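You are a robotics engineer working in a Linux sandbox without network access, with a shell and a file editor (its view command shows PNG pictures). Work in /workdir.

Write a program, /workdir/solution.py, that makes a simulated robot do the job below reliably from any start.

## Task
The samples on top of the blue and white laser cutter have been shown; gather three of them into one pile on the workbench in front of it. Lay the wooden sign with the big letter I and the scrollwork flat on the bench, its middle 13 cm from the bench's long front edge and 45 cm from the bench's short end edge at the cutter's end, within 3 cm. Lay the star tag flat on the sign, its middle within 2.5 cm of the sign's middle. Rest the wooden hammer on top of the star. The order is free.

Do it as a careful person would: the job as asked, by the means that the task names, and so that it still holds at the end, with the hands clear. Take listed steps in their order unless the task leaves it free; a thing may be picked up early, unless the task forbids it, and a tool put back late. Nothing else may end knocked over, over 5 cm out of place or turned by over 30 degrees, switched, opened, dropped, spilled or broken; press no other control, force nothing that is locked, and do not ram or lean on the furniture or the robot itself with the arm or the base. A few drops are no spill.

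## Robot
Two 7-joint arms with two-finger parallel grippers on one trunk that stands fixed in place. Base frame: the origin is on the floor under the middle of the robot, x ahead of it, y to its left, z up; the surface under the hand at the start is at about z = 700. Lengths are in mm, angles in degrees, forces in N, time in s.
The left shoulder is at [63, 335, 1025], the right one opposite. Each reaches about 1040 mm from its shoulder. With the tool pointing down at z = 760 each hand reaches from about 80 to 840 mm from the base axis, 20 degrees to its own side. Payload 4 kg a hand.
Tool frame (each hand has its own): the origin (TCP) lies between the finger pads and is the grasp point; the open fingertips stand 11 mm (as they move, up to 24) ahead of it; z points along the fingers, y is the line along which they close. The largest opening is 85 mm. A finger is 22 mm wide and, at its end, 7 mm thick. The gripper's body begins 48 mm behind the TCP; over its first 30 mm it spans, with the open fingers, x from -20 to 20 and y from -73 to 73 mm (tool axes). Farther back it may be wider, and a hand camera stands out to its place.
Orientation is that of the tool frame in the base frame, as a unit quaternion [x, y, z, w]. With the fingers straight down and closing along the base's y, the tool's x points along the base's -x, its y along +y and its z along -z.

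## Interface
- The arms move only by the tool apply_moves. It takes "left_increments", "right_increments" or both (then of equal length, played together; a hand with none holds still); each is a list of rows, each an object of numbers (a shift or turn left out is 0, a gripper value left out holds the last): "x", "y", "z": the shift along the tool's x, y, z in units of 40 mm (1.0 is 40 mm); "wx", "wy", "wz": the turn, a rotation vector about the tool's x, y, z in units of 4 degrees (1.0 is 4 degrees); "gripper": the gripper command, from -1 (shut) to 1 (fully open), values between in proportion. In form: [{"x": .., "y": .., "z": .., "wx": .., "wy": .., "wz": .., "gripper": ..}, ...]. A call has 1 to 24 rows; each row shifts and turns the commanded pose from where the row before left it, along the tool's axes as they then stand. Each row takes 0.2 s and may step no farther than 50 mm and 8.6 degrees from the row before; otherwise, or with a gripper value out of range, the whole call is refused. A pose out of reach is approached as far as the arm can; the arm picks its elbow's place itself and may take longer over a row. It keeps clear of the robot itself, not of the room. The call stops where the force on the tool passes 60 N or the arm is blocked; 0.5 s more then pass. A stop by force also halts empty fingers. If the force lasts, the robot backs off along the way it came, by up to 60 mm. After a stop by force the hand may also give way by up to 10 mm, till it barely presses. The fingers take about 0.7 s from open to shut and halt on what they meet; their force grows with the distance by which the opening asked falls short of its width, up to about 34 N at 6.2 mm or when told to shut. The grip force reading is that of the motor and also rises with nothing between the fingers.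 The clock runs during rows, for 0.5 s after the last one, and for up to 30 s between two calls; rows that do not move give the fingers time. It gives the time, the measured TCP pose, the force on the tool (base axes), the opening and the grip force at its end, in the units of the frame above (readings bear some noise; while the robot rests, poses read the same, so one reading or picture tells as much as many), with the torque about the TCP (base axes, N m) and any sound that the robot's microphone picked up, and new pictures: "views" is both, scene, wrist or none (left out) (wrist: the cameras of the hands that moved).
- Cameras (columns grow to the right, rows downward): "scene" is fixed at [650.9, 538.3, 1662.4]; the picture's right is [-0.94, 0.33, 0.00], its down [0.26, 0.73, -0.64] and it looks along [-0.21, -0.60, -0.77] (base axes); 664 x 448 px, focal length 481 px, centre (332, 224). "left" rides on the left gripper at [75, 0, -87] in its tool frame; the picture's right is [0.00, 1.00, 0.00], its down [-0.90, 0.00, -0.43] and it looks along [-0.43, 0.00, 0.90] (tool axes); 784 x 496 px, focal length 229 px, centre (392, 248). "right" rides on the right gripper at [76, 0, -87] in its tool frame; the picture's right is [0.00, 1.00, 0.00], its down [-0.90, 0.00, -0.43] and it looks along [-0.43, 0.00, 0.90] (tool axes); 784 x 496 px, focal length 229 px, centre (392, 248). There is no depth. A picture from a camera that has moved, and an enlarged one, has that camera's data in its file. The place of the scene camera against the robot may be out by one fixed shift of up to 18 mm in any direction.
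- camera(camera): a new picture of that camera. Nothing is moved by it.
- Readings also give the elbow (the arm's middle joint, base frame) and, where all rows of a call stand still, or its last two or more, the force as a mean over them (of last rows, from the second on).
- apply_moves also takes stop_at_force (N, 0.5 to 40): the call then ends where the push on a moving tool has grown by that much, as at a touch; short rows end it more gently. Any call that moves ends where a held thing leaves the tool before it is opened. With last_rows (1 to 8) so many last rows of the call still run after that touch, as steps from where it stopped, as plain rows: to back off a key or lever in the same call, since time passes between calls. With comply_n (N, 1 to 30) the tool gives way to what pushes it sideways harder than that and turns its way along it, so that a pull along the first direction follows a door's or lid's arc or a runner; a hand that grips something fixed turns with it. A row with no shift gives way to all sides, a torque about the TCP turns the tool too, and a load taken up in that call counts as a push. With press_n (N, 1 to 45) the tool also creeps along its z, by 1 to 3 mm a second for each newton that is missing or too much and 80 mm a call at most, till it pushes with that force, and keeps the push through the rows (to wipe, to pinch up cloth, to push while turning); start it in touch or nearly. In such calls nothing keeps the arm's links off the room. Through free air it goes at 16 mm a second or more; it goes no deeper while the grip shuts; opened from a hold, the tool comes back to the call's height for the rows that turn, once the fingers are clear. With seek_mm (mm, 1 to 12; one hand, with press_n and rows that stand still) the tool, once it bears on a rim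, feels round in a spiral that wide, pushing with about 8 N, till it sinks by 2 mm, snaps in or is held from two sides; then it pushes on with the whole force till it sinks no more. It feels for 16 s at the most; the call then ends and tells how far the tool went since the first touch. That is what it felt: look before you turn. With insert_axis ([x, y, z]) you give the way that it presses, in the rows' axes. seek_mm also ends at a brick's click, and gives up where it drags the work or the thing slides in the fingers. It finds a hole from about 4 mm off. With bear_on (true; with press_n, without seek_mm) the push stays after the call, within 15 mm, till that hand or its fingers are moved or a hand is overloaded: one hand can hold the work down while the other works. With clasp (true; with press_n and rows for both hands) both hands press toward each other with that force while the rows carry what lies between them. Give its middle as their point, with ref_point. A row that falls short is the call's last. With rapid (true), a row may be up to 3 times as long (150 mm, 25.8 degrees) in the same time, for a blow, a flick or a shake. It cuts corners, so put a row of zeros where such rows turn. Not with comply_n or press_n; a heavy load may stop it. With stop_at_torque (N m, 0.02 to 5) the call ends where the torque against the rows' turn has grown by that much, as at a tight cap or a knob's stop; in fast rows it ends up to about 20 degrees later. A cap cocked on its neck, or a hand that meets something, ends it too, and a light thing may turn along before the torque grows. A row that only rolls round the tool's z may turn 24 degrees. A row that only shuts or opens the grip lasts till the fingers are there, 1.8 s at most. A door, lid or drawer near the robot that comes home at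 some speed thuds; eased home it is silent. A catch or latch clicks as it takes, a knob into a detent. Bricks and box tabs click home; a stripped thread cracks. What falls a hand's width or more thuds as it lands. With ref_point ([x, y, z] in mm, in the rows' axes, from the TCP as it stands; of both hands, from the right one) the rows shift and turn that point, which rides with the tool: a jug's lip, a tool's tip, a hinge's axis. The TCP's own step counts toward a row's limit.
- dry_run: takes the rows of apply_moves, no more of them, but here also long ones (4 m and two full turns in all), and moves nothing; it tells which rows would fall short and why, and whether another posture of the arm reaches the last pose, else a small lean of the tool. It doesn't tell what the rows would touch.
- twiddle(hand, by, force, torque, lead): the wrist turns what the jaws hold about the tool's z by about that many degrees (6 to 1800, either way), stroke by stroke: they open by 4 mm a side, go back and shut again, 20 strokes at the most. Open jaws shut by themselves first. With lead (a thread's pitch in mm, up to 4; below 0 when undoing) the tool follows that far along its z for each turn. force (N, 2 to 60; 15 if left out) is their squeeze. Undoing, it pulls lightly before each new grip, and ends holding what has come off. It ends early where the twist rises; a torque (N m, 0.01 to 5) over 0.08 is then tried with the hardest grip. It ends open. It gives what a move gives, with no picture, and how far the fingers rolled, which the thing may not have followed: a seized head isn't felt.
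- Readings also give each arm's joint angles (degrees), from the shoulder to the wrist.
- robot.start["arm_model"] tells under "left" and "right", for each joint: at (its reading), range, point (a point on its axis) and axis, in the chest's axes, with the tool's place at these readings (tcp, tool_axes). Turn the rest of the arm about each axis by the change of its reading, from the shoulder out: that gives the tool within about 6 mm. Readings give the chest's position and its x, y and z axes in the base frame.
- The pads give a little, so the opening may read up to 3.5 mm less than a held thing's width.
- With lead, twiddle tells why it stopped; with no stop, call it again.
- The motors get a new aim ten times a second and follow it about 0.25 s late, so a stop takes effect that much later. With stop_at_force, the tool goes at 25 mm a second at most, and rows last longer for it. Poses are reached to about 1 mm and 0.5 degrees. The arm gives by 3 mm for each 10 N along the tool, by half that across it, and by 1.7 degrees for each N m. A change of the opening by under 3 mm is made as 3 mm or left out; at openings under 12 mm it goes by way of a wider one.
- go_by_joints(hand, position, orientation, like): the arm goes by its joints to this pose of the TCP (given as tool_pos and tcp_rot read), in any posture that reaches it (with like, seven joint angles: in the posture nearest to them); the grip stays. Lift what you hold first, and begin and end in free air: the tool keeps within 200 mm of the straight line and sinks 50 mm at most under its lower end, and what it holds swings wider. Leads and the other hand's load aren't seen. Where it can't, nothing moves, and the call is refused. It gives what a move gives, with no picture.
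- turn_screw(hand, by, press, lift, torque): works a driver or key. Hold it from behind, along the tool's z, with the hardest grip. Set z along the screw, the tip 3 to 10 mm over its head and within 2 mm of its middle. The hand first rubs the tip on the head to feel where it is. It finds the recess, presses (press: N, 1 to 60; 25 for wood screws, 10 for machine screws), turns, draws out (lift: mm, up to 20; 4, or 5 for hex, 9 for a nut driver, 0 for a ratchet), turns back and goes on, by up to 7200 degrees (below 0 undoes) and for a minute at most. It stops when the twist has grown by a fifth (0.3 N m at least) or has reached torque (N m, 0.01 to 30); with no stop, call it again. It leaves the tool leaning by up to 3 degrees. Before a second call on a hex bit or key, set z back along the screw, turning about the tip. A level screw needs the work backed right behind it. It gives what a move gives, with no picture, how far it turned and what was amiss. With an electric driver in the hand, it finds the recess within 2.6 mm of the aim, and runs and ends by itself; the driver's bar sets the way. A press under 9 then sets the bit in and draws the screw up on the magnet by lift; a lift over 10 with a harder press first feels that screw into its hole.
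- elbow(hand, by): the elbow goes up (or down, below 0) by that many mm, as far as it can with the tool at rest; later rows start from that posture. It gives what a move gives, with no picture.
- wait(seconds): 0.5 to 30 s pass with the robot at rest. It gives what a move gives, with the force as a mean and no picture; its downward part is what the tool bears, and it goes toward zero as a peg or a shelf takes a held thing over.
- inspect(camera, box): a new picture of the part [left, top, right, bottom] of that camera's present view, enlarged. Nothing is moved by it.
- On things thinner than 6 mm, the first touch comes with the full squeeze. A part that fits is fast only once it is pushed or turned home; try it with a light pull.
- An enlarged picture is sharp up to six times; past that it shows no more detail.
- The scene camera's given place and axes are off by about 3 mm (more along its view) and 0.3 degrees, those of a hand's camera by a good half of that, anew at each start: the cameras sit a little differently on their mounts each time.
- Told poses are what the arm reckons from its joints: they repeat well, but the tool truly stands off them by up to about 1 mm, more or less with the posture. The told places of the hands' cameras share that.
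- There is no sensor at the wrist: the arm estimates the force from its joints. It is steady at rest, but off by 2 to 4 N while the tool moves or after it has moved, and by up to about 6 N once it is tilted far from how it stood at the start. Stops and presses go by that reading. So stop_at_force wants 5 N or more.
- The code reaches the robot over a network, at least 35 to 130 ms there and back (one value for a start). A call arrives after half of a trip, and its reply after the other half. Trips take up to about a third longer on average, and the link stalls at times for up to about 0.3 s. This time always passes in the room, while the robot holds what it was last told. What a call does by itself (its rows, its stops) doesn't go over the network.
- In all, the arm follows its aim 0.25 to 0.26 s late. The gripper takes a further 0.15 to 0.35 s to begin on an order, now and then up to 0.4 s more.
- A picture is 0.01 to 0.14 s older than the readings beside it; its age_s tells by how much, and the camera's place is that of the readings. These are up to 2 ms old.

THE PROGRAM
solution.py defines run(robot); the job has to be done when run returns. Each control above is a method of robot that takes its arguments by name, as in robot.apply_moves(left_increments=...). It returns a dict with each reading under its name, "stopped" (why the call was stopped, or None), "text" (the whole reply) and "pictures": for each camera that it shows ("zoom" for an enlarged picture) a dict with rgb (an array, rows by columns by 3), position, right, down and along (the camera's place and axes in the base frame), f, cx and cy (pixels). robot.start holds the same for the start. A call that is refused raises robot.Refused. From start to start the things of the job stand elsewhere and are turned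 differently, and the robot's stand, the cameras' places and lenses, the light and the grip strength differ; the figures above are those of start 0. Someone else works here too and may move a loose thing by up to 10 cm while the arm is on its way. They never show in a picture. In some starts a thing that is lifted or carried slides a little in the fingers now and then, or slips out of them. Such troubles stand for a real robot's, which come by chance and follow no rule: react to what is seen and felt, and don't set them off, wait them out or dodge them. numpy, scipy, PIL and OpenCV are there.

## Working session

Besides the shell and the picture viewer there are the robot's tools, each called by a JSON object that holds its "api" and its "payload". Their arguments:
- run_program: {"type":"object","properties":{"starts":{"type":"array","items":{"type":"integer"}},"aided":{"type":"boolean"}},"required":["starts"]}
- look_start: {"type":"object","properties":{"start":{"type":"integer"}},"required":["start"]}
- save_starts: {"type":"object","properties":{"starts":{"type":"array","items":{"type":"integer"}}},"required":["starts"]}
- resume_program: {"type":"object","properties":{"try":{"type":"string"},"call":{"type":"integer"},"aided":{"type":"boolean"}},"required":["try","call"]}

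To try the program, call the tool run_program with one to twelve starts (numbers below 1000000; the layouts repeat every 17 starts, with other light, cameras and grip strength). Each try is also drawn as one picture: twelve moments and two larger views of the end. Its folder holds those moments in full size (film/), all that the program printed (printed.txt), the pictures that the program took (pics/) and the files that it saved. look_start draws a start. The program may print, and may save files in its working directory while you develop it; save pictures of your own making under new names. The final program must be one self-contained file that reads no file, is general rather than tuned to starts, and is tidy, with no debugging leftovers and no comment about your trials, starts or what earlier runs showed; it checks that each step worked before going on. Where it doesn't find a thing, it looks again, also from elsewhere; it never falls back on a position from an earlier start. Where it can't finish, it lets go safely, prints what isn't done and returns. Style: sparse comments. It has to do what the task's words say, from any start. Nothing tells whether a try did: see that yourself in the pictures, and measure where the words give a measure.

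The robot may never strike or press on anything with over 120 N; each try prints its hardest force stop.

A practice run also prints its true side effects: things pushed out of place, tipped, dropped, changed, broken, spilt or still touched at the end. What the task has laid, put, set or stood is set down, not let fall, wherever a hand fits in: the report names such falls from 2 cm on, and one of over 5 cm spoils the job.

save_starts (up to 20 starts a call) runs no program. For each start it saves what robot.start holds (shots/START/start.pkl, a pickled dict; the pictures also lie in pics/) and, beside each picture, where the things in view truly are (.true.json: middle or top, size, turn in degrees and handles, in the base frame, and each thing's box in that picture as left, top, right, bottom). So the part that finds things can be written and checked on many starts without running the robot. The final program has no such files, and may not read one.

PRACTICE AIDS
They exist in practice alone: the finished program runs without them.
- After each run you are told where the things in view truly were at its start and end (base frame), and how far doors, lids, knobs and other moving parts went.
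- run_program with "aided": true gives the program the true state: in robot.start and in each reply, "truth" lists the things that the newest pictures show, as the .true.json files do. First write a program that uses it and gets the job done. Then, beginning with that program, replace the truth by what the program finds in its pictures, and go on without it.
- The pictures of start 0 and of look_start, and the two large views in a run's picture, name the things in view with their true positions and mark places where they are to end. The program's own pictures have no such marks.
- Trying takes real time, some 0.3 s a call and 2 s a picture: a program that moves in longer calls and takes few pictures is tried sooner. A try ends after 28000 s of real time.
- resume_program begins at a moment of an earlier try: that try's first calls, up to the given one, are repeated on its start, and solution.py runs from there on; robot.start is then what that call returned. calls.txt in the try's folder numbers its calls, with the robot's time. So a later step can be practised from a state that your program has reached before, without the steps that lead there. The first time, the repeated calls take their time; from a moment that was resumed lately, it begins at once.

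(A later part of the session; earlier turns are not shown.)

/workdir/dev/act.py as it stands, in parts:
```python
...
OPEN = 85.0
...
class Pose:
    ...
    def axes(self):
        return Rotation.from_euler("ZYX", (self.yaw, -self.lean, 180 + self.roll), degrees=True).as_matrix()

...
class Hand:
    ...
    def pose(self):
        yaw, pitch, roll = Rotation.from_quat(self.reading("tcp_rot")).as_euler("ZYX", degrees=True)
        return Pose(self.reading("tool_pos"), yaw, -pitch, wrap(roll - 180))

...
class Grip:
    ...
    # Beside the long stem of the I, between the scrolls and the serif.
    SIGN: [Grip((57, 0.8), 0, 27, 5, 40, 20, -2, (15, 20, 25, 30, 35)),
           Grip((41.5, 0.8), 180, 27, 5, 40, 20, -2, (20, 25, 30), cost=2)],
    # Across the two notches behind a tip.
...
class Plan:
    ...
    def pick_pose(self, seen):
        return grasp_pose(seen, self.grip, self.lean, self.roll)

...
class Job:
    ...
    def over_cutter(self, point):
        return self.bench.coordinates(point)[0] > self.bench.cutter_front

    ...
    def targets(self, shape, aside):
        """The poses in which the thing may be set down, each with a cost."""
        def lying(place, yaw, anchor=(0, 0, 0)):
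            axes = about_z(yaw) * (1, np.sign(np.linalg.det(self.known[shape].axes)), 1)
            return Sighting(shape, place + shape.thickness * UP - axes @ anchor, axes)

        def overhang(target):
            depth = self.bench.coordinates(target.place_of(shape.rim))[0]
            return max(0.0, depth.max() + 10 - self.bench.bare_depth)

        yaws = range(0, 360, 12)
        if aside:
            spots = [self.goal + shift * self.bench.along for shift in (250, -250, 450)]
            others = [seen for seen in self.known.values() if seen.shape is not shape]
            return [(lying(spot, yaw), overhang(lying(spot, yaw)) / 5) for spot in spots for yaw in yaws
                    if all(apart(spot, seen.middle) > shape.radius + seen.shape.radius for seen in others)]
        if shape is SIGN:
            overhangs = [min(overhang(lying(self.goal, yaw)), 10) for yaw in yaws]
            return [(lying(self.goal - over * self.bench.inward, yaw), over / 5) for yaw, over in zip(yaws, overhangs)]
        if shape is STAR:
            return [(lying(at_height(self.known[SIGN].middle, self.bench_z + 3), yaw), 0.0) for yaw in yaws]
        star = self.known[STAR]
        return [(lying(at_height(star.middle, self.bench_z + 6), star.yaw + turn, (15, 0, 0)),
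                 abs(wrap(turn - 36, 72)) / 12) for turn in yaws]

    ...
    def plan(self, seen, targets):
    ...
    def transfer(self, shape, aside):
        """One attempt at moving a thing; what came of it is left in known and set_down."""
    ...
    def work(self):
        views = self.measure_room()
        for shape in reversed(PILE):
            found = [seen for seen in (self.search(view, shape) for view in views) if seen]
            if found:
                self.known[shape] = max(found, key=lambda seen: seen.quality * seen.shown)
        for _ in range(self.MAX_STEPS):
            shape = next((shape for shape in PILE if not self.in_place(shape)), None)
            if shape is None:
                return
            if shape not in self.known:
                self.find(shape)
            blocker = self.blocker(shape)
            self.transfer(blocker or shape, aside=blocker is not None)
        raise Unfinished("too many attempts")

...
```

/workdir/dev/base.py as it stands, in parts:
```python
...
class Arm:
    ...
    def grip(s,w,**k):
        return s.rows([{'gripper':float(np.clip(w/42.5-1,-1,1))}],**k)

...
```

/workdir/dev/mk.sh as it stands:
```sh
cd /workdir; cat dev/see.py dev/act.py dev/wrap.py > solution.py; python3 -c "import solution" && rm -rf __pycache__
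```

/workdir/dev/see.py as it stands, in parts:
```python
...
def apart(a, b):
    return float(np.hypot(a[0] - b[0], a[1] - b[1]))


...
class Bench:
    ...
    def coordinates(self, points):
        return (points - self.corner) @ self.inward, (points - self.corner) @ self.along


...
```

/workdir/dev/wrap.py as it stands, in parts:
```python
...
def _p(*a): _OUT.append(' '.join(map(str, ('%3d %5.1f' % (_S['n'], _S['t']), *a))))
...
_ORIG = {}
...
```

{"api": "run_program", "payload": {"starts": [17,21,23,24,27,29], "aided": true}}

```text
start 17: the program ran to its end; ended at 93 s after 54 calls; force stops 0; side effects: monogram was dropped, not set down; monogram sign was let fall 5 cm into its place; picture: runs/015_start17/film.png
truly, at the start (base frame, mm): monogram sign middle [719.0, 49.0, 951.0], turned -90.0 degrees; bench front top [360.0, -620.0, 700.0], turned -90.0 degrees; star tag middle [651.0, -224.0, 951.0], turned -90.0 degrees; wooden hammer middle [700.0, 221.0, 959.0], turned 29.0 degrees; laser power switch middle [640.0, -323.0, 952.0], turned to 11.0 degrees (shut -11.0, open 11.0); beam ready key middle [677.0, -289.0, 954.0], slid to -0.0 (shut 0.0, open 3.0); test pulse key middle [677.0, -337.0, 954.0], slid to -0.0 (shut 0.0, open 3.0); pumpkin tag middle [740.0, -125.0, 951.0], turned -90.0 degrees; spider cutout middle [748.0, -109.0, 957.0], turned -36.0 degrees; spider cutout middle [747.0, -113.0, 954.0], turned -38.0 degrees; tube current knob middle [715.0, -339.0, 959.0], turned to 81.0 degrees (shut 0.0, open 270.0); heart tag middle [787.0, -242.0, 960.0], turned -90.0 degrees; heart tag middle [789.0, -236.0, 957.0], turned -87.0 degrees; heart tag middle [789.0, -236.0, 954.0], turned -87.0 degrees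; heart tag middle [790.0, -236.0, 951.0], turned -87.0 degrees; board scrap middle [535.0, -182.0, 701.0], turned -90.0 degrees
truly, at the end (base frame, mm): monogram sign middle [368.0, 92.0, 701.0], turned -53.0 degrees; bench front top [360.0, -620.0, 700.0], turned -90.0 degrees; star tag middle [651.0, -224.0, 951.0], turned -90.0 degrees; wooden hammer middle [700.0, 221.0, 959.0], turned 29.0 degrees; laser power switch middle [640.0, -323.0, 952.0], turned to 11.0 degrees (shut -11.0, open 11.0); test pulse key middle [677.0, -337.0, 954.0], slid to -0.0 (shut 0.0, open 3.0); tube current knob middle [715.0, -339.0, 959.0], turned to 81.0 degrees (shut 0.0, open 270.0); beam ready key middle [677.0, -289.0, 954.0], slid to -0.0 (shut 0.0, open 3.0); design dial middle [550.0, -760.0, 749.0], turned to 50.0 degrees (shut 0.0, open 100.0); console lead middle [517.0, -385.0, 703.0]; heart tag middle [787.0, -242.0, 960.0], turned -90.0 degrees; start key middle [548.0, -817.0, 740.0], slid to -0.0 (shut 0.0, open 3.0); heart tag middle [789.0, -236.0, 957.0], turned -87.0 degrees
truly, parts that move: laser power switch turns from -11 (shut) to 11 (open) degrees: 11 at the start, 11 to 11 on the way, 11 at the end; beam ready key slides from 0 (shut) to 3 (open) mm: -0 at the start, -0 to -0 on the way, -0 at the end; test pulse key slides from 0 (shut) to 3 (open) mm: -0 at the start, -0 to -0 on the way, -0 at the end; tube current knob turns from 0 (shut) to 270 (open) degrees: 81 at the start, 81 to 81 on the way, 81 at the end; design dial turns from 0 (shut) to 100 (open) degrees: 50 at the start, 50 to 50 on the way, 50 at the end; start key slides from 0 (shut) to 3 (open) mm: -0 at the start, -0 to -0 on the way, -0 at the end; laser lid turns from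 0 (shut) to 100 (open) degrees: -0 at the start, -0 to -0 on the way, -0 at the end
variant 1 landed sign [365.8  92.4 703.7] yaw 37.1 f1 q 0.77/1.00 T [367.0, 95.0, 701.0] -53.0 0
now sign [367.2  90.4 703.5] yaw 37.3 f1 q 0.78/1.00 T [368.0, 92.0, 701.0] -53.0 0

start 21: the program ran to its end; ended at 96 s after 54 calls; force stops 0; side effects: monogram was dropped, not set down; monogram sign was let fall 6 cm into its place; picture: runs/015_start21/film.png
truly, at the start (base frame, mm): monogram sign middle [719.0, 49.0, 951.0], turned -90.0 degrees; bench front top [360.0, -620.0, 700.0], turned -90.0 degrees; star tag middle [651.0, -224.0, 951.0], turned -90.0 degrees; wooden hammer middle [657.0, 253.0, 959.0], turned 39.0 degrees; laser power switch middle [640.0, -323.0, 952.0], turned to 11.0 degrees (shut -11.0, open 11.0); beam ready key middle [677.0, -289.0, 954.0], slid to -0.0 (shut 0.0, open 3.0)
truly, at the end (base frame, mm): monogram sign middle [364.0, 91.0, 701.0], turned -50.0 degrees; bench front top [360.0, -620.0, 700.0], turned -90.0 degrees; star tag middle [651.0, -224.0, 951.0], turned -90.0 degrees; wooden hammer middle [657.0, 253.0, 959.0], turned 39.0 degrees; laser power switch middle [640.0, -323.0, 952.0], turned to 11.0 degrees (shut -11.0, open 11.0); test pulse key middle [677.0, -337.0, 954.0], slid to -0.0 (shut 0.0, open 3.0); tube current knob middle [715.0, -339.0, 959.0], turned to 81.0 degrees (shut 0.0, open 270.0); beam ready key middle [677.0, -289.0, 954.0], slid to -0.0 (shut 0.0, open 3.0); design dial middle [550.0, -760.0, 749.0], turned to 50.0 degrees (shut 0.0, open 100.0); console lead middle [517.0, -385.0, 703.0]; plywood pumpkin face middle [905.0, -355.0, 1041.0], turned -99.0 degrees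; heart tag middle [787.0, -242.0, 960.0], turned -90.0 degrees; pumpkin face cutout middle [906.0, -353.0, 1030.0], turned -98.0 degrees; pumpkin face cutout middle [906.0, -353.0, 1027.0], turned -97.0 degrees; pumpkin face cutout middle [906.0, -349.0, 1038.0], turned -98.0 degrees; pumpkin face cutout middle [906.0, -353.0, 1024.0], turned -98.0 degrees
truly, parts that move: laser power switch turns from -11 (shut) to 11 (open) degrees: 11 at the start, 11 to 11 on the way, 11 at the end; beam ready key slides from 0 (shut) to 3 (open) mm: -0 at the start, -0 to -0 on the way, -0 at the end; test pulse key slides from 0 (shut) to 3 (open) mm: -0 at the start, -0 to -0 on the way, -0 at the end; tube current knob turns from 0 (shut) to 270 (open) degrees: 81 at the start, 81 to 81 on the way, 81 at the end; design dial turns from 0 (shut) to 100 (open) degrees: 50 at the start, 50 to 50 on the way, 50 at the end; laser lid turns from 0 (shut) to 100 (open) degrees: -0 at the start, -0 to -0 on the way, -0 at the end
variant 2 landed sign [363.9  95.1 703.8] yaw 38.5 f1 q 0.81/1.00 T [363.0, 94.0, 701.0] -52.0 0
now sign [364.9  92.3 703.9] yaw 40.4 f1 q 0.81/1.00 T [364.0, 91.0, 701.0] -50.0 0

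start 23: the program ran to its end; ended at 142 s after 81 calls; force stops 0; side effects: none; picture: runs/015_start23/film.png
truly, at the start (base frame, mm): monogram sign middle [719.0, 99.0, 951.0], turned -90.0 degrees; bench front top [360.0, -570.0, 700.0], turned -90.0 degrees; star tag middle [651.0, -174.0, 951.0], turned -90.0 degrees; wooden hammer middle [706.0, 308.0, 959.0], turned -46.0 degrees; laser lid middle [722.0, 153.0, 945.0], turned to -0.0 degrees (shut 0.0, open 100.0); laser power switch middle [640.0, -273.0, 952.0], turned to 11.0 degrees (shut -11.0, open 11.0); beam ready key middle [677.0, -239.0, 954.0], slid to -0.0 (shut 0.0, open 3.0); test pulse key middle [677.0, -287.0, 954.0], slid to -0.0 (shut 0.0, open 3.0); spare lead middle [536.0, 200.0, 703.0]; board scrap middle [533.0, 184.0, 701.0], turned -90.0 degrees
truly, at the end (base frame, mm): monogram sign middle [365.0, 143.0, 701.0], turned -28.0 degrees; bench front top [360.0, -570.0, 700.0], turned -90.0 degrees; star tag middle [651.0, -174.0, 951.0], turned -90.0 degrees; wooden hammer middle [706.0, 308.0, 959.0], turned -46.0 degrees; laser power switch middle [640.0, -273.0, 952.0], turned to 11.0 degrees (shut -11.0, open 11.0); test pulse key middle [677.0, -287.0, 954.0], slid to -0.0 (shut 0.0, open 3.0); tube current knob middle [715.0, -289.0, 959.0], turned to 81.0 degrees (shut 0.0, open 270.0); beam ready key middle [677.0, -239.0, 954.0], slid to -0.0 (shut 0.0, open 3.0); design dial middle [550.0, -710.0, 749.0], turned to 50.0 degrees (shut 0.0, open 100.0); start key middle [548.0, -767.0, 740.0], slid to -0.0 (shut 0.0, open 3.0); stop key middle [548.0, -805.0, 740.0], slid to -0.0 (shut 0.0, open 3.0); console lead middle [517.0, -335.0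, 703.0]; coin middle [700.0, -695.0, 701.0], turned -90.0 degrees
truly, parts that move: laser lid turns from 0 (shut) to 100 (open) degrees: -0 at the start, -0 to -0 on the way, -0 at the end; laser power switch turns from -11 (shut) to 11 (open) degrees: 11 at the start, 11 to 11 on the way, 11 at the end; beam ready key slides from 0 (shut) to 3 (open) mm: -0 at the start, -0 to -0 on the way, -0 at the end; test pulse key slides from 0 (shut) to 3 (open) mm: -0 at the start, -0 to -0 on the way, -0 at the end; tube current knob turns from 0 (shut) to 270 (open) degrees: 81 at the start, 81 to 81 on the way, 81 at the end; design dial turns from 0 (shut) to 100 (open) degrees: 50 at the start, 50 to 50 on the way, 50 at the end; start key slides from 0 (shut) to 3 (open) mm: -0 at the start, -0 to -0 on the way, -0 at the end; stop key slides from 0 (shut) to 3 (open) mm: -0 at the start, -0 to -0 on the way, -0 at the end
variant 3 landed sign [364.3 145.2 703.7] yaw 61.5 f1 q 0.80/1.00 T [365.0, 146.0, 701.0] -28.0 0
now sign [363.2  -6.9 703.4] yaw 62.6 f1 q 0.79/1.00 T [365.0, -7.0, 701.0] -27.0 0
now sign [363.  143.9 703.3] yaw 62.2 f1 q 0.78/1.00 T [365.0, 143.0, 701.0] -28.0 0

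start 24: the program ran to its end; ended at 98 s after 54 calls; force stops 0; side effects: none; picture: runs/015_start24/film.png
truly, at the start (base frame, mm): monogram sign middle [719.0, 49.0, 951.0], turned -90.0 degrees; bench front top [360.0, -620.0, 700.0], turned -90.0 degrees; star tag middle [651.0, -223.0, 951.0], turned -90.0 degrees; wooden hammer middle [676.0, 260.0, 959.0], turned 91.0 degrees; laser power switch middle [640.0, -323.0, 952.0], turned to 11.0 degrees (shut -11.0, open 11.0); beam ready key middle [677.0, -289.0, 954.0], slid to -0.0 (shut 0.0, open 3.0); pumpkin tag middle [740.0, -125.0, 951.0], turned -90.0 degrees; test pulse key middle [677.0, -337.0, 954.0], slid to -0.0 (shut 0.0, open 3.0); spider cutout middle [748.0, -109.0, 957.0], turned -35.0 degrees; spider cutout middle [747.0, -112.0, 954.0], turned -38.0 degrees
truly, at the end (base frame, mm): monogram sign middle [369.0, 120.0, 701.0], turned -49.0 degrees; bench front top [360.0, -620.0, 700.0], turned -90.0 degrees; star tag middle [651.0, -223.0, 951.0], turned -90.0 degrees; wooden hammer middle [676.0, 260.0, 959.0], turned 91.0 degrees; laser power switch middle [640.0, -323.0, 952.0], turned to 11.0 degrees (shut -11.0, open 11.0); test pulse key middle [677.0, -337.0, 954.0], slid to -0.0 (shut 0.0, open 3.0); tube current knob middle [715.0, -339.0, 959.0], turned to 81.0 degrees (shut 0.0, open 270.0); beam ready key middle [677.0, -289.0, 954.0], slid to -0.0 (shut 0.0, open 3.0); design dial middle [550.0, -760.0, 749.0], turned to 50.0 degrees (shut 0.0, open 100.0); console lead middle [517.0, -385.0, 703.0]; plywood pumpkin face middle [905.0, -355.0, 1041.0], turned -99.0 degrees; heart tag middle [787.0, -242.0, 960.0], turned -90.0 degrees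; pumpkin face cutout middle [906.0, -353.0, 1033.0], turned -98.0 degrees; pumpkin face cutout middle [906.0, -352.0, 1030.0], turned -98.0 degrees; pumpkin face cutout middle [906.0, -349.0, 1038.0], turned -98.0 degrees; pumpkin face cutout middle [906.0, -348.0, 1036.0], turned -98.0 degrees
truly, parts that move: laser power switch turns from -11 (shut) to 11 (open) degrees: 11 at the start, 11 to 11 on the way, 11 at the end; beam ready key slides from 0 (shut) to 3 (open) mm: -0 at the start, -0 to -0 on the way, -0 at the end; test pulse key slides from 0 (shut) to 3 (open) mm: -0 at the start, -0 to -0 on the way, -0 at the end; tube current knob turns from 0 (shut) to 270 (open) degrees: 81 at the start, 81 to 81 on the way, 81 at the end; design dial turns from 0 (shut) to 100 (open) degrees: 50 at the start, 50 to 50 on the way, 50 at the end; laser lid turns from 0 (shut) to 100 (open) degrees: -0 at the start, -0 to -0 on the way, -0 at the end
variant 4 landed sign [369.2  98.5 704.9] yaw 38.1 f1 q 0.78/1.00 T [369.0, 98.0, 701.0] -52.0 0
now sign [369.5 120.2 704.7] yaw 40.8 f1 q 0.81/1.00 T [369.0, 120.0, 701.0] -49.0 0

start 27: the program ran to its end; ended at 107 s after 59 calls; force stops 0; side effects: monogram sign was let fall 5 cm into its place; picture: runs/015_start27/film.png
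truly, at the start (base frame, mm): monogram sign middle [719.0, 99.0, 951.0], turned -90.0 degrees; bench front top [360.0, -570.0, 700.0], turned -90.0 degrees; star tag middle [651.0, -174.0, 951.0], turned -90.0 degrees; wooden hammer middle [789.0, 339.0, 959.0], turned 20.0 degrees; laser lid middle [722.0, 153.0, 945.0], turned to -0.0 degrees (shut 0.0, open 100.0); laser power switch middle [640.0, -273.0, 952.0], turned to 11.0 degrees (shut -11.0, open 11.0); beam ready key middle [677.0, -239.0, 954.0], slid to -0.0 (shut 0.0, open 3.0); pumpkin tag middle [740.0, -75.0, 951.0], turned -90.0 degrees; spider cutout middle [748.0, -59.0, 957.0], turned -36.0 degrees; spider cutout middle [747.0, -63.0, 954.0], turned -38.0 degrees; test pulse key middle [677.0, -287.0, 954.0], slid to -0.0 (shut 0.0, open 3.0); spare lead middle [536.0, 200.0, 703.0]; board scrap middle [533.0, 184.0, 701.0], turned -90.0 degrees
truly, at the end (base frame, mm): monogram sign middle [360.0, 146.0, 701.0], turned -67.0 degrees; bench front top [360.0, -570.0, 700.0], turned -90.0 degrees; star tag middle [651.0, -174.0, 951.0], turned -90.0 degrees; wooden hammer middle [789.0, 339.0, 959.0], turned 20.0 degrees; laser power switch middle [640.0, -273.0, 952.0], turned to 11.0 degrees (shut -11.0, open 11.0); test pulse key middle [677.0, -287.0, 954.0], slid to -0.0 (shut 0.0, open 3.0); tube current knob middle [715.0, -289.0, 959.0], turned to 81.0 degrees (shut 0.0, open 270.0); beam ready key middle [677.0, -239.0, 954.0], slid to -0.0 (shut 0.0, open 3.0); design dial middle [550.0, -710.0, 749.0], turned to 50.0 degrees (shut 0.0, open 100.0); start key middle [548.0, -767.0, 740.0], slid to -0.0 (shut 0.0, open 3.0); stop key middle [548.0, -805.0, 740.0], slid to -0.0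 (shut 0.0, open 3.0); console lead middle [517.0, -335.0, 703.0]; coin middle [700.0, -695.0, 701.0], turned -90.0 degrees
truly, parts that move: laser lid turns from 0 (shut) to 100 (open) degrees: -0 at the start, -0 to -0 on the way, -0 at the end; laser power switch turns from -11 (shut) to 11 (open) degrees: 11 at the start, 11 to 11 on the way, 11 at the end; beam ready key slides from 0 (shut) to 3 (open) mm: -0 at the start, -0 to -0 on the way, -0 at the end; test pulse key slides from 0 (shut) to 3 (open) mm: -0 at the start, -0 to -0 on the way, -0 at the end; tube current knob turns from 0 (shut) to 270 (open) degrees: 81 at the start, 81 to 81 on the way, 81 at the end; design dial turns from 0 (shut) to 100 (open) degrees: 50 at the start, 50 to 50 on the way, 50 at the end; start key slides from 0 (shut) to 3 (open) mm: -0 at the start, -0 to -0 on the way, -0 at the end; stop key slides from 0 (shut) to 3 (open) mm: -0 at the start, -0 to -0 on the way, -0 at the end
variant 5 landed sign [362.8 148.3 703.6] yaw 62.4 f1 q 0.80/1.00 T [364.0, 150.0, 701.0] -28.0 0
now sign [360.2 147.3 704.2] yaw 23.0 f1 q 0.80/1.00 T [360.0, 146.0, 701.0] -67.0 0

start 29: the program ran to its end; ended at 104 s after 57 calls; force stops 0; side effects: none; picture: runs/015_start29/film.png
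truly, at the start (base frame, mm): monogram sign middle [656.0, 87.0, 951.0], turned -90.0 degrees; bench front top [310.0, -620.0, 700.0], turned -90.0 degrees; star tag middle [601.0, -224.0, 951.0], turned -90.0 degrees; wooden hammer middle [752.0, 285.0, 959.0], turned -13.0 degrees; laser lid middle [672.0, 103.0, 945.0], turned to -0.0 degrees (shut 0.0, open 100.0); pumpkin tag middle [690.0, -125.0, 951.0], turned -90.0 degrees; spider cutout middle [698.0, -109.0, 957.0], turned -36.0 degrees; spider cutout middle [697.0, -113.0, 954.0], turned -38.0 degrees; laser power switch middle [590.0, -323.0, 952.0], turned to 11.0 degrees (shut -11.0, open 11.0); beam ready key middle [627.0, -289.0, 954.0], slid to -0.0 (shut 0.0, open 3.0); spare lead middle [486.0, 150.0, 703.0]; test pulse key middle [627.0, -337.0, 954.0], slid to -0.0 (shut 0.0, open 3.0); board scrap middle [483.0, 134.0, 701.0], turned -90.0 degrees
truly, at the end (base frame, mm): monogram sign middle [313.0, 109.0, 701.0], turned -26.0 degrees; bench front top [310.0, -620.0, 700.0], turned -90.0 degrees; star tag middle [601.0, -224.0, 951.0], turned -90.0 degrees; wooden hammer middle [752.0, 285.0, 959.0], turned -13.0 degrees; laser power switch middle [590.0, -323.0, 952.0], turned to 11.0 degrees (shut -11.0, open 11.0); test pulse key middle [627.0, -337.0, 954.0], slid to -0.0 (shut 0.0, open 3.0); tube current knob middle [665.0, -339.0, 959.0], turned to 81.0 degrees (shut 0.0, open 270.0); beam ready key middle [627.0, -289.0, 954.0], slid to -0.0 (shut 0.0, open 3.0); ammeter needle middle [670.0, -281.0, 953.0], turned to 0.0 degrees (shut 0.0, open 84.0); design dial middle [500.0, -760.0, 749.0], turned to 50.0 degrees (shut 0.0, open 100.0); heart tag middle [737.0, -242.0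, 960.0], turned -90.0 degrees; heart tag middle [739.0, -236.0, 957.0], turned -87.0 degrees; console lead middle [467.0, -385.0, 703.0]; start key middle [498.0, -817.0, 740.0], slid to -0.0 (shut 0.0, open 3.0); coin middle [650.0, -745.0, 701.0], turned -90.0 degrees
truly, parts that move: laser lid turns from 0 (shut) to 100 (open) degrees: -0 at the start, -0 to -0 on the way, -0 at the end; laser power switch turns from -11 (shut) to 11 (open) degrees: 11 at the start, 11 to 11 on the way, 11 at the end; beam ready key slides from 0 (shut) to 3 (open) mm: -0 at the start, -0 to -0 on the way, -0 at the end; test pulse key slides from 0 (shut) to 3 (open) mm: -0 at the start, -0 to -0 on the way, -0 at the end; tube current knob turns from 0 (shut) to 270 (open) degrees: 81 at the start, 81 to 81 on the way, 81 at the end; design dial turns from 0 (shut) to 100 (open) degrees: 50 at the start, 50 to 50 on the way, 50 at the end; start key slides from 0 (shut) to 3 (open) mm: -0 at the start, -0 to -0 on the way, -0 at the end; ammeter needle turns from 0 (shut) to 84 (open) degrees: 0 at the start, 0 to 0 on the way, 0 at the end
variant 6 landed sign [313.4  94.6 703.6] yaw 61.8 f1 q 0.81/1.00 T [314.0, 96.0, 701.0] -28.0 0
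now sign [313.5 108.8 704. ] yaw 63.7 f1 q 0.80/1.00 T [313.0, 109.0, 701.0] -26.0 0
```

```bash
cd /workdir && python3 - <<'EOF'
s=open('dev/act.py').read()
def rep(a,b,cnt=1):
    global s
    assert s.count(a)>=1,a
    s=s.replace(a,b,cnt)
rep('''            self.transfer(blocker or shape, aside=blocker is not None)
''','''            # What has only fallen onto the pile's place is taken off, to be laid there properly.
            fallen = shape not in self.set_down and apart(self.known[shape].middle, self.goal) < 55
            self.transfer(blocker or shape, aside=bool(blocker or fallen))
''')
rep('''for shift in (250, -250, 450)]''','''for shift in (230, -230, 340, 450)]''')
rep('''(15, 20, 25, 30, 35)),
           Grip((41.5, 0.8), 180, 27, 5, 40, 20, -2, (20, 25, 30), cost=2)],''','''(15, 20, 25, 30, 35, 40, 45)),
           Grip((41.5, 0.8), 180, 27, 5, 40, 20, -2, (20, 25, 30), cost=2),
           Grip((57, 0.8), 180, 27, 5, 40, 20, -2, (-10, -15), cost=3)],''')
open('dev/act.py','w').write(s)
EOF
cat > dev/exp4.py <<'EOF'

# forced drops for testing the recovery
_carry = _ORIG['carry']; _dropped = set(); _play = Hand.play
def _c(j, plan, seen, away):
    if seen.shape in _dropped or not j.over_cutter(seen.middle): return _carry(j, plan, seen, away)
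    _dropped.add(seen.shape)
    rng = np.random.default_rng(int(abs(j.hands[0].mount_error).sum() * 1000) + len(_dropped))
    off = rng.uniform(-60, 45)
    local = plan.pick_pose(seen).axes.T @ (seen.middle - plan.pick_pose(seen).tcp)
    def play(h, rows, **o):
        p, A = h.pose.tcp.copy(), h.pose.axes
        for i, r in enumerate(rows):
            p = p + A @ np.array([r.get(k, 0) for k in 'xyz']) * 40
            A = A @ Rotation.from_rotvec(np.array([r.get(k, 0) for k in ('wx', 'wy', 'wz')]) * 4, degrees=True).as_matrix()
            if len(rows) > 8 and j.bench.coordinates(p + A @ local)[0] < j.bench.cutter_front + off:
                rows = rows[:i + 4]; rows[max(0, i - 2)]['gripper'] = min(1, (plan.grip.width + 10) / OPEN * 2 - 1)
                _play(h, rows, **o); _p('FORCED DROP', seen.shape.name, round(off)); return False
        return _play(h, rows, **o)
    Hand.play = play
    try: return _carry(j, plan, seen, away)
    finally: Hand.play = _play
Job.carry = _c
EOF
cat dev/see.py dev/act.py dev/wrap.py dev/exp4.py > solution.py; python3 -c "import solution"; rm -rf __pycache__
```

```text
(no output)
```

{"api": "run_program", "payload": {"starts": [17,21,23,27,29,32], "aided": true}}

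```text
start 17: the program ran to its end; ended at 145 s after 79 calls; force stops 0; side effects: monogram was dropped, not set down; monogram sign was let fall 24 cm into its place; picture: runs/016_start17/film.png
truly, at the start (base frame, mm): monogram sign middle [719.0, 49.0, 951.0], turned -90.0 degrees; bench front top [360.0, -620.0, 700.0], turned -90.0 degrees; star tag middle [651.0, -224.0, 951.0], turned -90.0 degrees; wooden hammer middle [700.0, 221.0, 959.0], turned 29.0 degrees; laser power switch middle [640.0, -323.0, 952.0], turned to 11.0 degrees (shut -11.0, open 11.0); beam ready key middle [677.0, -289.0, 954.0], slid to -0.0 (shut 0.0, open 3.0); test pulse key middle [677.0, -337.0, 954.0], slid to -0.0 (shut 0.0, open 3.0); pumpkin tag middle [740.0, -125.0, 951.0], turned -90.0 degrees; spider cutout middle [748.0, -109.0, 957.0], turned -36.0 degrees; spider cutout middle [747.0, -113.0, 954.0], turned -38.0 degrees; tube current knob middle [715.0, -339.0, 959.0], turned to 81.0 degrees (shut 0.0, open 270.0); heart tag middle [787.0, -242.0, 960.0], turned -90.0 degrees; heart tag middle [789.0, -236.0, 957.0], turned -87.0 degrees; heart tag middle [789.0, -236.0, 954.0], turned -87.0 degrees; heart tag middle [790.0, -236.0, 951.0], turned -87.0 degrees; board scrap middle [535.0, -182.0, 701.0], turned -90.0 degrees
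truly, at the end (base frame, mm): monogram sign middle [358.0, -21.0, 701.0], turned -87.0 degrees; bench front top [360.0, -620.0, 700.0], turned -90.0 degrees; star tag middle [651.0, -224.0, 951.0], turned -90.0 degrees; wooden hammer middle [700.0, 221.0, 959.0], turned 29.0 degrees; laser power switch middle [640.0, -323.0, 952.0], turned to 11.0 degrees (shut -11.0, open 11.0); test pulse key middle [677.0, -337.0, 954.0], slid to -0.0 (shut 0.0, open 3.0); tube current knob middle [715.0, -339.0, 959.0], turned to 81.0 degrees (shut 0.0, open 270.0); beam ready key middle [677.0, -289.0, 954.0], slid to -0.0 (shut 0.0, open 3.0); design dial middle [550.0, -760.0, 749.0], turned to 50.0 degrees (shut 0.0, open 100.0); console lead middle [517.0, -385.0, 703.0]; heart tag middle [787.0, -242.0, 960.0], turned -90.0 degrees; heart tag middle [789.0, -236.0, 957.0], turned -87.0 degrees; start key middle [548.0, -817.0, 740.0], slid to -0.0 (shut 0.0, open 3.0)
truly, parts that move: laser power switch turns from -11 (shut) to 11 (open) degrees: 11 at the start, 11 to 11 on the way, 11 at the end; beam ready key slides from 0 (shut) to 3 (open) mm: -0 at the start, -0 to -0 on the way, -0 at the end; test pulse key slides from 0 (shut) to 3 (open) mm: -0 at the start, -0 to -0 on the way, -0 at the end; tube current knob turns from 0 (shut) to 270 (open) degrees: 81 at the start, 81 to 81 on the way, 81 at the end; design dial turns from 0 (shut) to 100 (open) degrees: 50 at the start, 50 to 50 on the way, 50 at the end; start key slides from 0 (shut) to 3 (open) mm: -0 at the start, -0 to -0 on the way, -0 at the end; laser lid turns from 0 (shut) to 100 (open) degrees: -0 at the start, -0 to -0 on the way, -0 at the end
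Stopped: the sign was not found
Not done: sign, star, hammer not in place.

start 21: the program ran to its end; ended at 265 s after 166 calls; force stops 0; side effects: hammer tipped; monogram was dropped, not set down; star was dropped, not set down; hammer was dropped, not set down; monogram sign was let fall 22 cm into its place; picture: runs/016_start21/film.png
truly, at the start (base frame, mm): monogram sign middle [719.0, 49.0, 951.0], turned -90.0 degrees; bench front top [360.0, -620.0, 700.0], turned -90.0 degrees; star tag middle [651.0, -224.0, 951.0], turned -90.0 degrees; wooden hammer middle [657.0, 253.0, 959.0], turned 39.0 degrees; laser power switch middle [640.0, -323.0, 952.0], turned to 11.0 degrees (shut -11.0, open 11.0); beam ready key middle [677.0, -289.0, 954.0], slid to -0.0 (shut 0.0, open 3.0)
truly, at the end (base frame, mm): monogram sign middle [360.0, 91.0, 701.0], turned -64.0 degrees; bench front top [360.0, -620.0, 700.0], turned -90.0 degrees; star tag middle [367.0, 98.0, 704.0], turned 97.0 degrees; wooden hammer middle [361.0, 76.0, 713.0], turned 120.0 degrees; laser power switch middle [640.0, -323.0, 952.0], turned to 11.0 degrees (shut -11.0, open 11.0); test pulse key middle [677.0, -337.0, 954.0], slid to -0.0 (shut 0.0, open 3.0); tube current knob middle [715.0, -339.0, 959.0], turned to 81.0 degrees (shut 0.0, open 270.0); beam ready key middle [677.0, -289.0, 954.0], slid to -0.0 (shut 0.0, open 3.0); design dial middle [550.0, -760.0, 749.0], turned to 50.0 degrees (shut 0.0, open 100.0); white string middle [539.0, 397.0, 701.0]; console lead middle [517.0, -385.0, 703.0]; plywood pumpkin face middle [905.0, -355.0, 1041.0], turned -99.0 degrees; heart tag middle [787.0, -242.0, 960.0], turned -90.0 degrees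; pumpkin face cutout middle [906.0, -353.0, 1030.0], turned -98.0 degrees; pumpkin face cutout middle [906.0, -353.0, 1027.0], turned -97.0 degrees; pumpkin face cutout middle [906.0, -349.0, 1038.0], turned -98.0 degrees
truly, parts that move: laser power switch turns from -11 (shut) to 11 (open) degrees: 11 at the start, 11 to 11 on the way, 11 at the end; beam ready key slides from 0 (shut) to 3 (open) mm: -0 at the start, -0 to -0 on the way, -0 at the end; test pulse key slides from 0 (shut) to 3 (open) mm: -0 at the start, -0 to -0 on the way, -0 at the end; tube current knob turns from 0 (shut) to 270 (open) degrees: 81 at the start, 81 to 81 on the way, 81 at the end; design dial turns from 0 (shut) to 100 (open) degrees: 50 at the start, 50 to 50 on the way, 50 at the end; laser lid turns from 0 (shut) to 100 (open) degrees: -0 at the start, -0 to -0 on the way, -0 at the end
The pile is complete.

start 23: the program ran to its end; ended at 262 s after 160 calls; force stops 0; side effects: none; picture: runs/016_start23/film.png
truly, at the start (base frame, mm): monogram sign middle [719.0, 99.0, 951.0], turned -90.0 degrees; bench front top [360.0, -570.0, 700.0], turned -90.0 degrees; star tag middle [651.0, -174.0, 951.0], turned -90.0 degrees; wooden hammer middle [706.0, 308.0, 959.0], turned -46.0 degrees; laser lid middle [722.0, 153.0, 945.0], turned to -0.0 degrees (shut 0.0, open 100.0); laser power switch middle [640.0, -273.0, 952.0], turned to 11.0 degrees (shut -11.0, open 11.0); beam ready key middle [677.0, -239.0, 954.0], slid to -0.0 (shut 0.0, open 3.0); test pulse key middle [677.0, -287.0, 954.0], slid to -0.0 (shut 0.0, open 3.0); spare lead middle [536.0, 200.0, 703.0]; board scrap middle [533.0, 184.0, 701.0], turned -90.0 degrees
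truly, at the end (base frame, mm): monogram sign middle [363.0, 144.0, 701.0], turned -29.0 degrees; bench front top [360.0, -570.0, 700.0], turned -90.0 degrees; star tag middle [366.0, 138.0, 704.0], turned -133.0 degrees; wooden hammer middle [347.0, 140.0, 715.0], turned -12.0 degrees; laser power switch middle [640.0, -273.0, 952.0], turned to 11.0 degrees (shut -11.0, open 11.0); test pulse key middle [677.0, -287.0, 954.0], slid to -0.0 (shut 0.0, open 3.0); tube current knob middle [715.0, -289.0, 959.0], turned to 81.0 degrees (shut 0.0, open 270.0); beam ready key middle [677.0, -239.0, 954.0], slid to -0.0 (shut 0.0, open 3.0); design dial middle [550.0, -710.0, 749.0], turned to 50.0 degrees (shut 0.0, open 100.0); start key middle [548.0, -767.0, 740.0], slid to -0.0 (shut 0.0, open 3.0); stop key middle [548.0, -805.0, 740.0], slid to -0.0 (shut 0.0, open 3.0); console lead middle [517.0, -335.0, 703.0]; coin middle [700.0, -695.0, 701.0], turned -90.0 degrees
truly, parts that move: laser lid turns from 0 (shut) to 100 (open) degrees: -0 at the start, -0 to -0 on the way, -0 at the end; laser power switch turns from -11 (shut) to 11 (open) degrees: 11 at the start, 11 to 11 on the way, 11 at the end; beam ready key slides from 0 (shut) to 3 (open) mm: -0 at the start, -0 to -0 on the way, -0 at the end; test pulse key slides from 0 (shut) to 3 (open) mm: -0 at the start, -0 to -0 on the way, -0 at the end; tube current knob turns from 0 (shut) to 270 (open) degrees: 81 at the start, 81 to 81 on the way, 81 at the end; design dial turns from 0 (shut) to 100 (open) degrees: 50 at the start, 50 to 50 on the way, 50 at the end; start key slides from 0 (shut) to 3 (open) mm: -0 at the start, -0 to -0 on the way, -0 at the end; stop key slides from 0 (shut) to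 3 (open) mm: -0 at the start, -0 to -0 on the way, -0 at the end
The pile is complete.

start 27: the program ran to its end; ended at 269 s after 171 calls; force stops 0; side effects: none; picture: runs/016_start27/film.png
truly, at the start (base frame, mm): monogram sign middle [719.0, 99.0, 951.0], turned -90.0 degrees; bench front top [360.0, -570.0, 700.0], turned -90.0 degrees; star tag middle [651.0, -174.0, 951.0], turned -90.0 degrees; wooden hammer middle [789.0, 339.0, 959.0], turned 20.0 degrees; laser lid middle [722.0, 153.0, 945.0], turned to -0.0 degrees (shut 0.0, open 100.0); laser power switch middle [640.0, -273.0, 952.0], turned to 11.0 degrees (shut -11.0, open 11.0); beam ready key middle [677.0, -239.0, 954.0], slid to -0.0 (shut 0.0, open 3.0); pumpkin tag middle [740.0, -75.0, 951.0], turned -90.0 degrees; spider cutout middle [748.0, -59.0, 957.0], turned -36.0 degrees; spider cutout middle [747.0, -63.0, 954.0], turned -38.0 degrees; test pulse key middle [677.0, -287.0, 954.0], slid to -0.0 (shut 0.0, open 3.0); spare lead middle [536.0, 200.0, 703.0]; board scrap middle [533.0, 184.0, 701.0], turned -90.0 degrees
truly, at the end (base frame, mm): monogram sign middle [363.0, 146.0, 701.0], turned -29.0 degrees; bench front top [360.0, -570.0, 700.0], turned -90.0 degrees; star tag middle [357.0, 139.0, 704.0], turned 155.0 degrees; wooden hammer middle [353.0, 159.0, 715.0], turned -84.0 degrees; laser power switch middle [640.0, -273.0, 952.0], turned to 11.0 degrees (shut -11.0, open 11.0); test pulse key middle [677.0, -287.0, 954.0], slid to -0.0 (shut 0.0, open 3.0); tube current knob middle [715.0, -289.0, 959.0], turned to 81.0 degrees (shut 0.0, open 270.0); beam ready key middle [677.0, -239.0, 954.0], slid to -0.0 (shut 0.0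, open 3.0); design dial middle [550.0, -710.0, 749.0], turned to 50.0 degrees (shut 0.0, open 100.0); white string middle [539.0, 447.0, 701.0]; start key middle [548.0, -767.0, 740.0], slid to -0.0 (shut 0.0, open 3.0); stop key middle [548.0, -805.0, 740.0], slid to -0.0 (shut 0.0, open 3.0); console lead middle [517.0, -335.0, 703.0]; coin middle [700.0, -695.0, 701.0], turned -90.0 degrees
truly, parts that move: laser lid turns from 0 (shut) to 100 (open) degrees: -0 at the start, -0 to -0 on the way, -0 at the end; laser power switch turns from -11 (shut) to 11 (open) degrees: 11 at the start, 11 to 11 on the way, 11 at the end; beam ready key slides from 0 (shut) to 3 (open) mm: -0 at the start, -0 to -0 on the way, -0 at the end; test pulse key slides from 0 (shut) to 3 (open) mm: -0 at the start, -0 to -0 on the way, -0 at the end; tube current knob turns from 0 (shut) to 270 (open) degrees: 81 at the start, 81 to 81 on the way, 81 at the end; design dial turns from 0 (shut) to 100 (open) degrees: 50 at the start, 50 to 50 on the way, 50 at the end; start key slides from 0 (shut) to 3 (open) mm: -0 at the start, -0 to -0 on the way, -0 at the end; stop key slides from 0 (shut) to 3 (open) mm: -0 at the start, -0 to -0 on the way, -0 at the end
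The pile is complete.

start 29: the program ran to its end; ended at 298 s after 188 calls; force stops 0; side effects: monogram was dropped, not set down; monogram sign was let fall 23 cm into its place; picture: runs/016_start29/film.png
truly, at the start (base frame, mm): monogram sign middle [656.0, 87.0, 951.0], turned -90.0 degrees; bench front top [310.0, -620.0, 700.0], turned -90.0 degrees; star tag middle [601.0, -224.0, 951.0], turned -90.0 degrees; wooden hammer middle [752.0, 285.0, 959.0], turned -13.0 degrees; laser lid middle [672.0, 103.0, 945.0], turned to -0.0 degrees (shut 0.0, open 100.0); pumpkin tag middle [690.0, -125.0, 951.0], turned -90.0 degrees; spider cutout middle [698.0, -109.0, 957.0], turned -36.0 degrees; spider cutout middle [697.0, -113.0, 954.0], turned -38.0 degrees; laser power switch middle [590.0, -323.0, 952.0], turned to 11.0 degrees (shut -11.0, open 11.0); beam ready key middle [627.0, -289.0, 954.0], slid to -0.0 (shut 0.0, open 3.0); spare lead middle [486.0, 150.0, 703.0]; test pulse key middle [627.0, -337.0, 954.0], slid to -0.0 (shut 0.0, open 3.0); board scrap middle [483.0, 134.0, 701.0], turned -90.0 degrees
truly, at the end (base frame, mm): monogram sign middle [313.0, 95.0, 701.0], turned -115.0 degrees; bench front top [310.0, -620.0, 700.0], turned -90.0 degrees; star tag middle [314.0, 88.0, 704.0], turned -145.0 degrees; wooden hammer middle [304.0, 77.0, 715.0], turned 48.0 degrees; laser power switch middle [590.0, -323.0, 952.0], turned to 11.0 degrees (shut -11.0, open 11.0); test pulse key middle [627.0, -337.0, 954.0], slid to -0.0 (shut 0.0, open 3.0); tube current knob middle [665.0, -339.0, 959.0], turned to 81.0 degrees (shut 0.0, open 270.0); beam ready key middle [627.0, -289.0, 954.0], slid to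 -0.0 (shut 0.0, open 3.0); design dial middle [500.0, -760.0, 749.0], turned to 50.0 degrees (shut 0.0, open 100.0); heart tag middle [737.0, -242.0, 960.0], turned -90.0 degrees; heart tag middle [739.0, -236.0, 957.0], turned -87.0 degrees; console lead middle [467.0, -385.0, 703.0]; start key middle [498.0, -817.0, 740.0], slid to -0.0 (shut 0.0, open 3.0); coin middle [650.0, -745.0, 701.0], turned -90.0 degrees
truly, parts that move: laser lid turns from 0 (shut) to 100 (open) degrees: -0 at the start, -0 to -0 on the way, -0 at the end; laser power switch turns from -11 (shut) to 11 (open) degrees: 11 at the start, 11 to 11 on the way, 11 at the end; beam ready key slides from 0 (shut) to 3 (open) mm: -0 at the start, -0 to -0 on the way, -0 at the end; test pulse key slides from 0 (shut) to 3 (open) mm: -0 at the start, -0 to -0 on the way, -0 at the end; tube current knob turns from 0 (shut) to 270 (open) degrees: 81 at the start, 81 to 81 on the way, 81 at the end; design dial turns from 0 (shut) to 100 (open) degrees: 50 at the start, 50 to 50 on the way, 50 at the end; ammeter needle turns from 0 (shut) to 84 (open) degrees: 0 at the start, 0 to 0 on the way, 0 at the end; start key slides from 0 (shut) to 3 (open) mm: -0 at the start, -0 to -0 on the way, -0 at the end
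The pile is complete.

start 32: the program ran to its end; ended at 250 s after 155 calls; force stops 0; side effects: none; picture: runs/016_start32/film.png
truly, at the start (base frame, mm): monogram sign middle [722.0, 126.0, 951.0], turned -90.0 degrees; bench front top [410.0, -570.0, 700.0], turned -90.0 degrees; star tag middle [701.0, -174.0, 951.0], turned -90.0 degrees; wooden hammer middle [858.0, 319.0, 959.0], turned 162.0 degrees; laser power switch middle [690.0, -273.0, 952.0], turned to 11.0 degrees (shut -11.0, open 11.0); beam ready key middle [727.0, -239.0, 954.0], slid to -0.0 (shut 0.0, open 3.0)
truly, at the end (base frame, mm): monogram sign middle [399.0, 135.0, 701.0], turned -87.0 degrees; bench front top [410.0, -570.0, 700.0], turned -90.0 degrees; star tag middle [417.0, 142.0, 704.0], turned 85.0 degrees; wooden hammer middle [421.0, 146.0, 715.0], turned -179.0 degrees; laser power switch middle [690.0, -273.0, 952.0], turned to 11.0 degrees (shut -11.0, open 11.0); test pulse key middle [727.0, -287.0, 954.0], slid to -0.0 (shut 0.0, open 3.0); tube current knob middle [765.0, -289.0, 959.0], turned to 81.0 degrees (shut 0.0, open 270.0); design dial middle [600.0, -710.0, 749.0], turned to 50.0 degrees (shut 0.0, open 100.0); beam ready key middle [727.0, -239.0, 954.0], slid to -0.0 (shut 0.0, open 3.0); start key middle [598.0, -767.0, 740.0], slid to -0.0 (shut 0.0, open 3.0); console lead middle [567.0, -335.0, 703.0]; stop key middle [598.0, -805.0, 740.0], slid to -0.0 (shut 0.0, open 3.0)
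truly, parts that move: laser power switch turns from -11 (shut) to 11 (open) degrees: 11 at the start, 11 to 11 on the way, 11 at the end; beam ready key slides from 0 (shut) to 3 (open) mm: -0 at the start, -0 to -0 on the way, -0 at the end; test pulse key slides from 0 (shut) to 3 (open) mm: -0 at the start, -0 to -0 on the way, -0 at the end; tube current knob turns from 0 (shut) to 270 (open) degrees: 81 at the start, 81 to 81 on the way, 81 at the end; design dial turns from 0 (shut) to 100 (open) degrees: 50 at the start, 50 to 50 on the way, 50 at the end; start key slides from 0 (shut) to 3 (open) mm: -0 at the start, -0 to -0 on the way, -0 at the end; stop key slides from 0 (shut) to 3 (open) mm: -0 at the start, -0 to -0 on the way, -0 at the end; laser lid turns from 0 (shut) to 100 (open) degrees: -0 at the start, -0 to -0 on the way, -0 at the end
The pile is complete.
```

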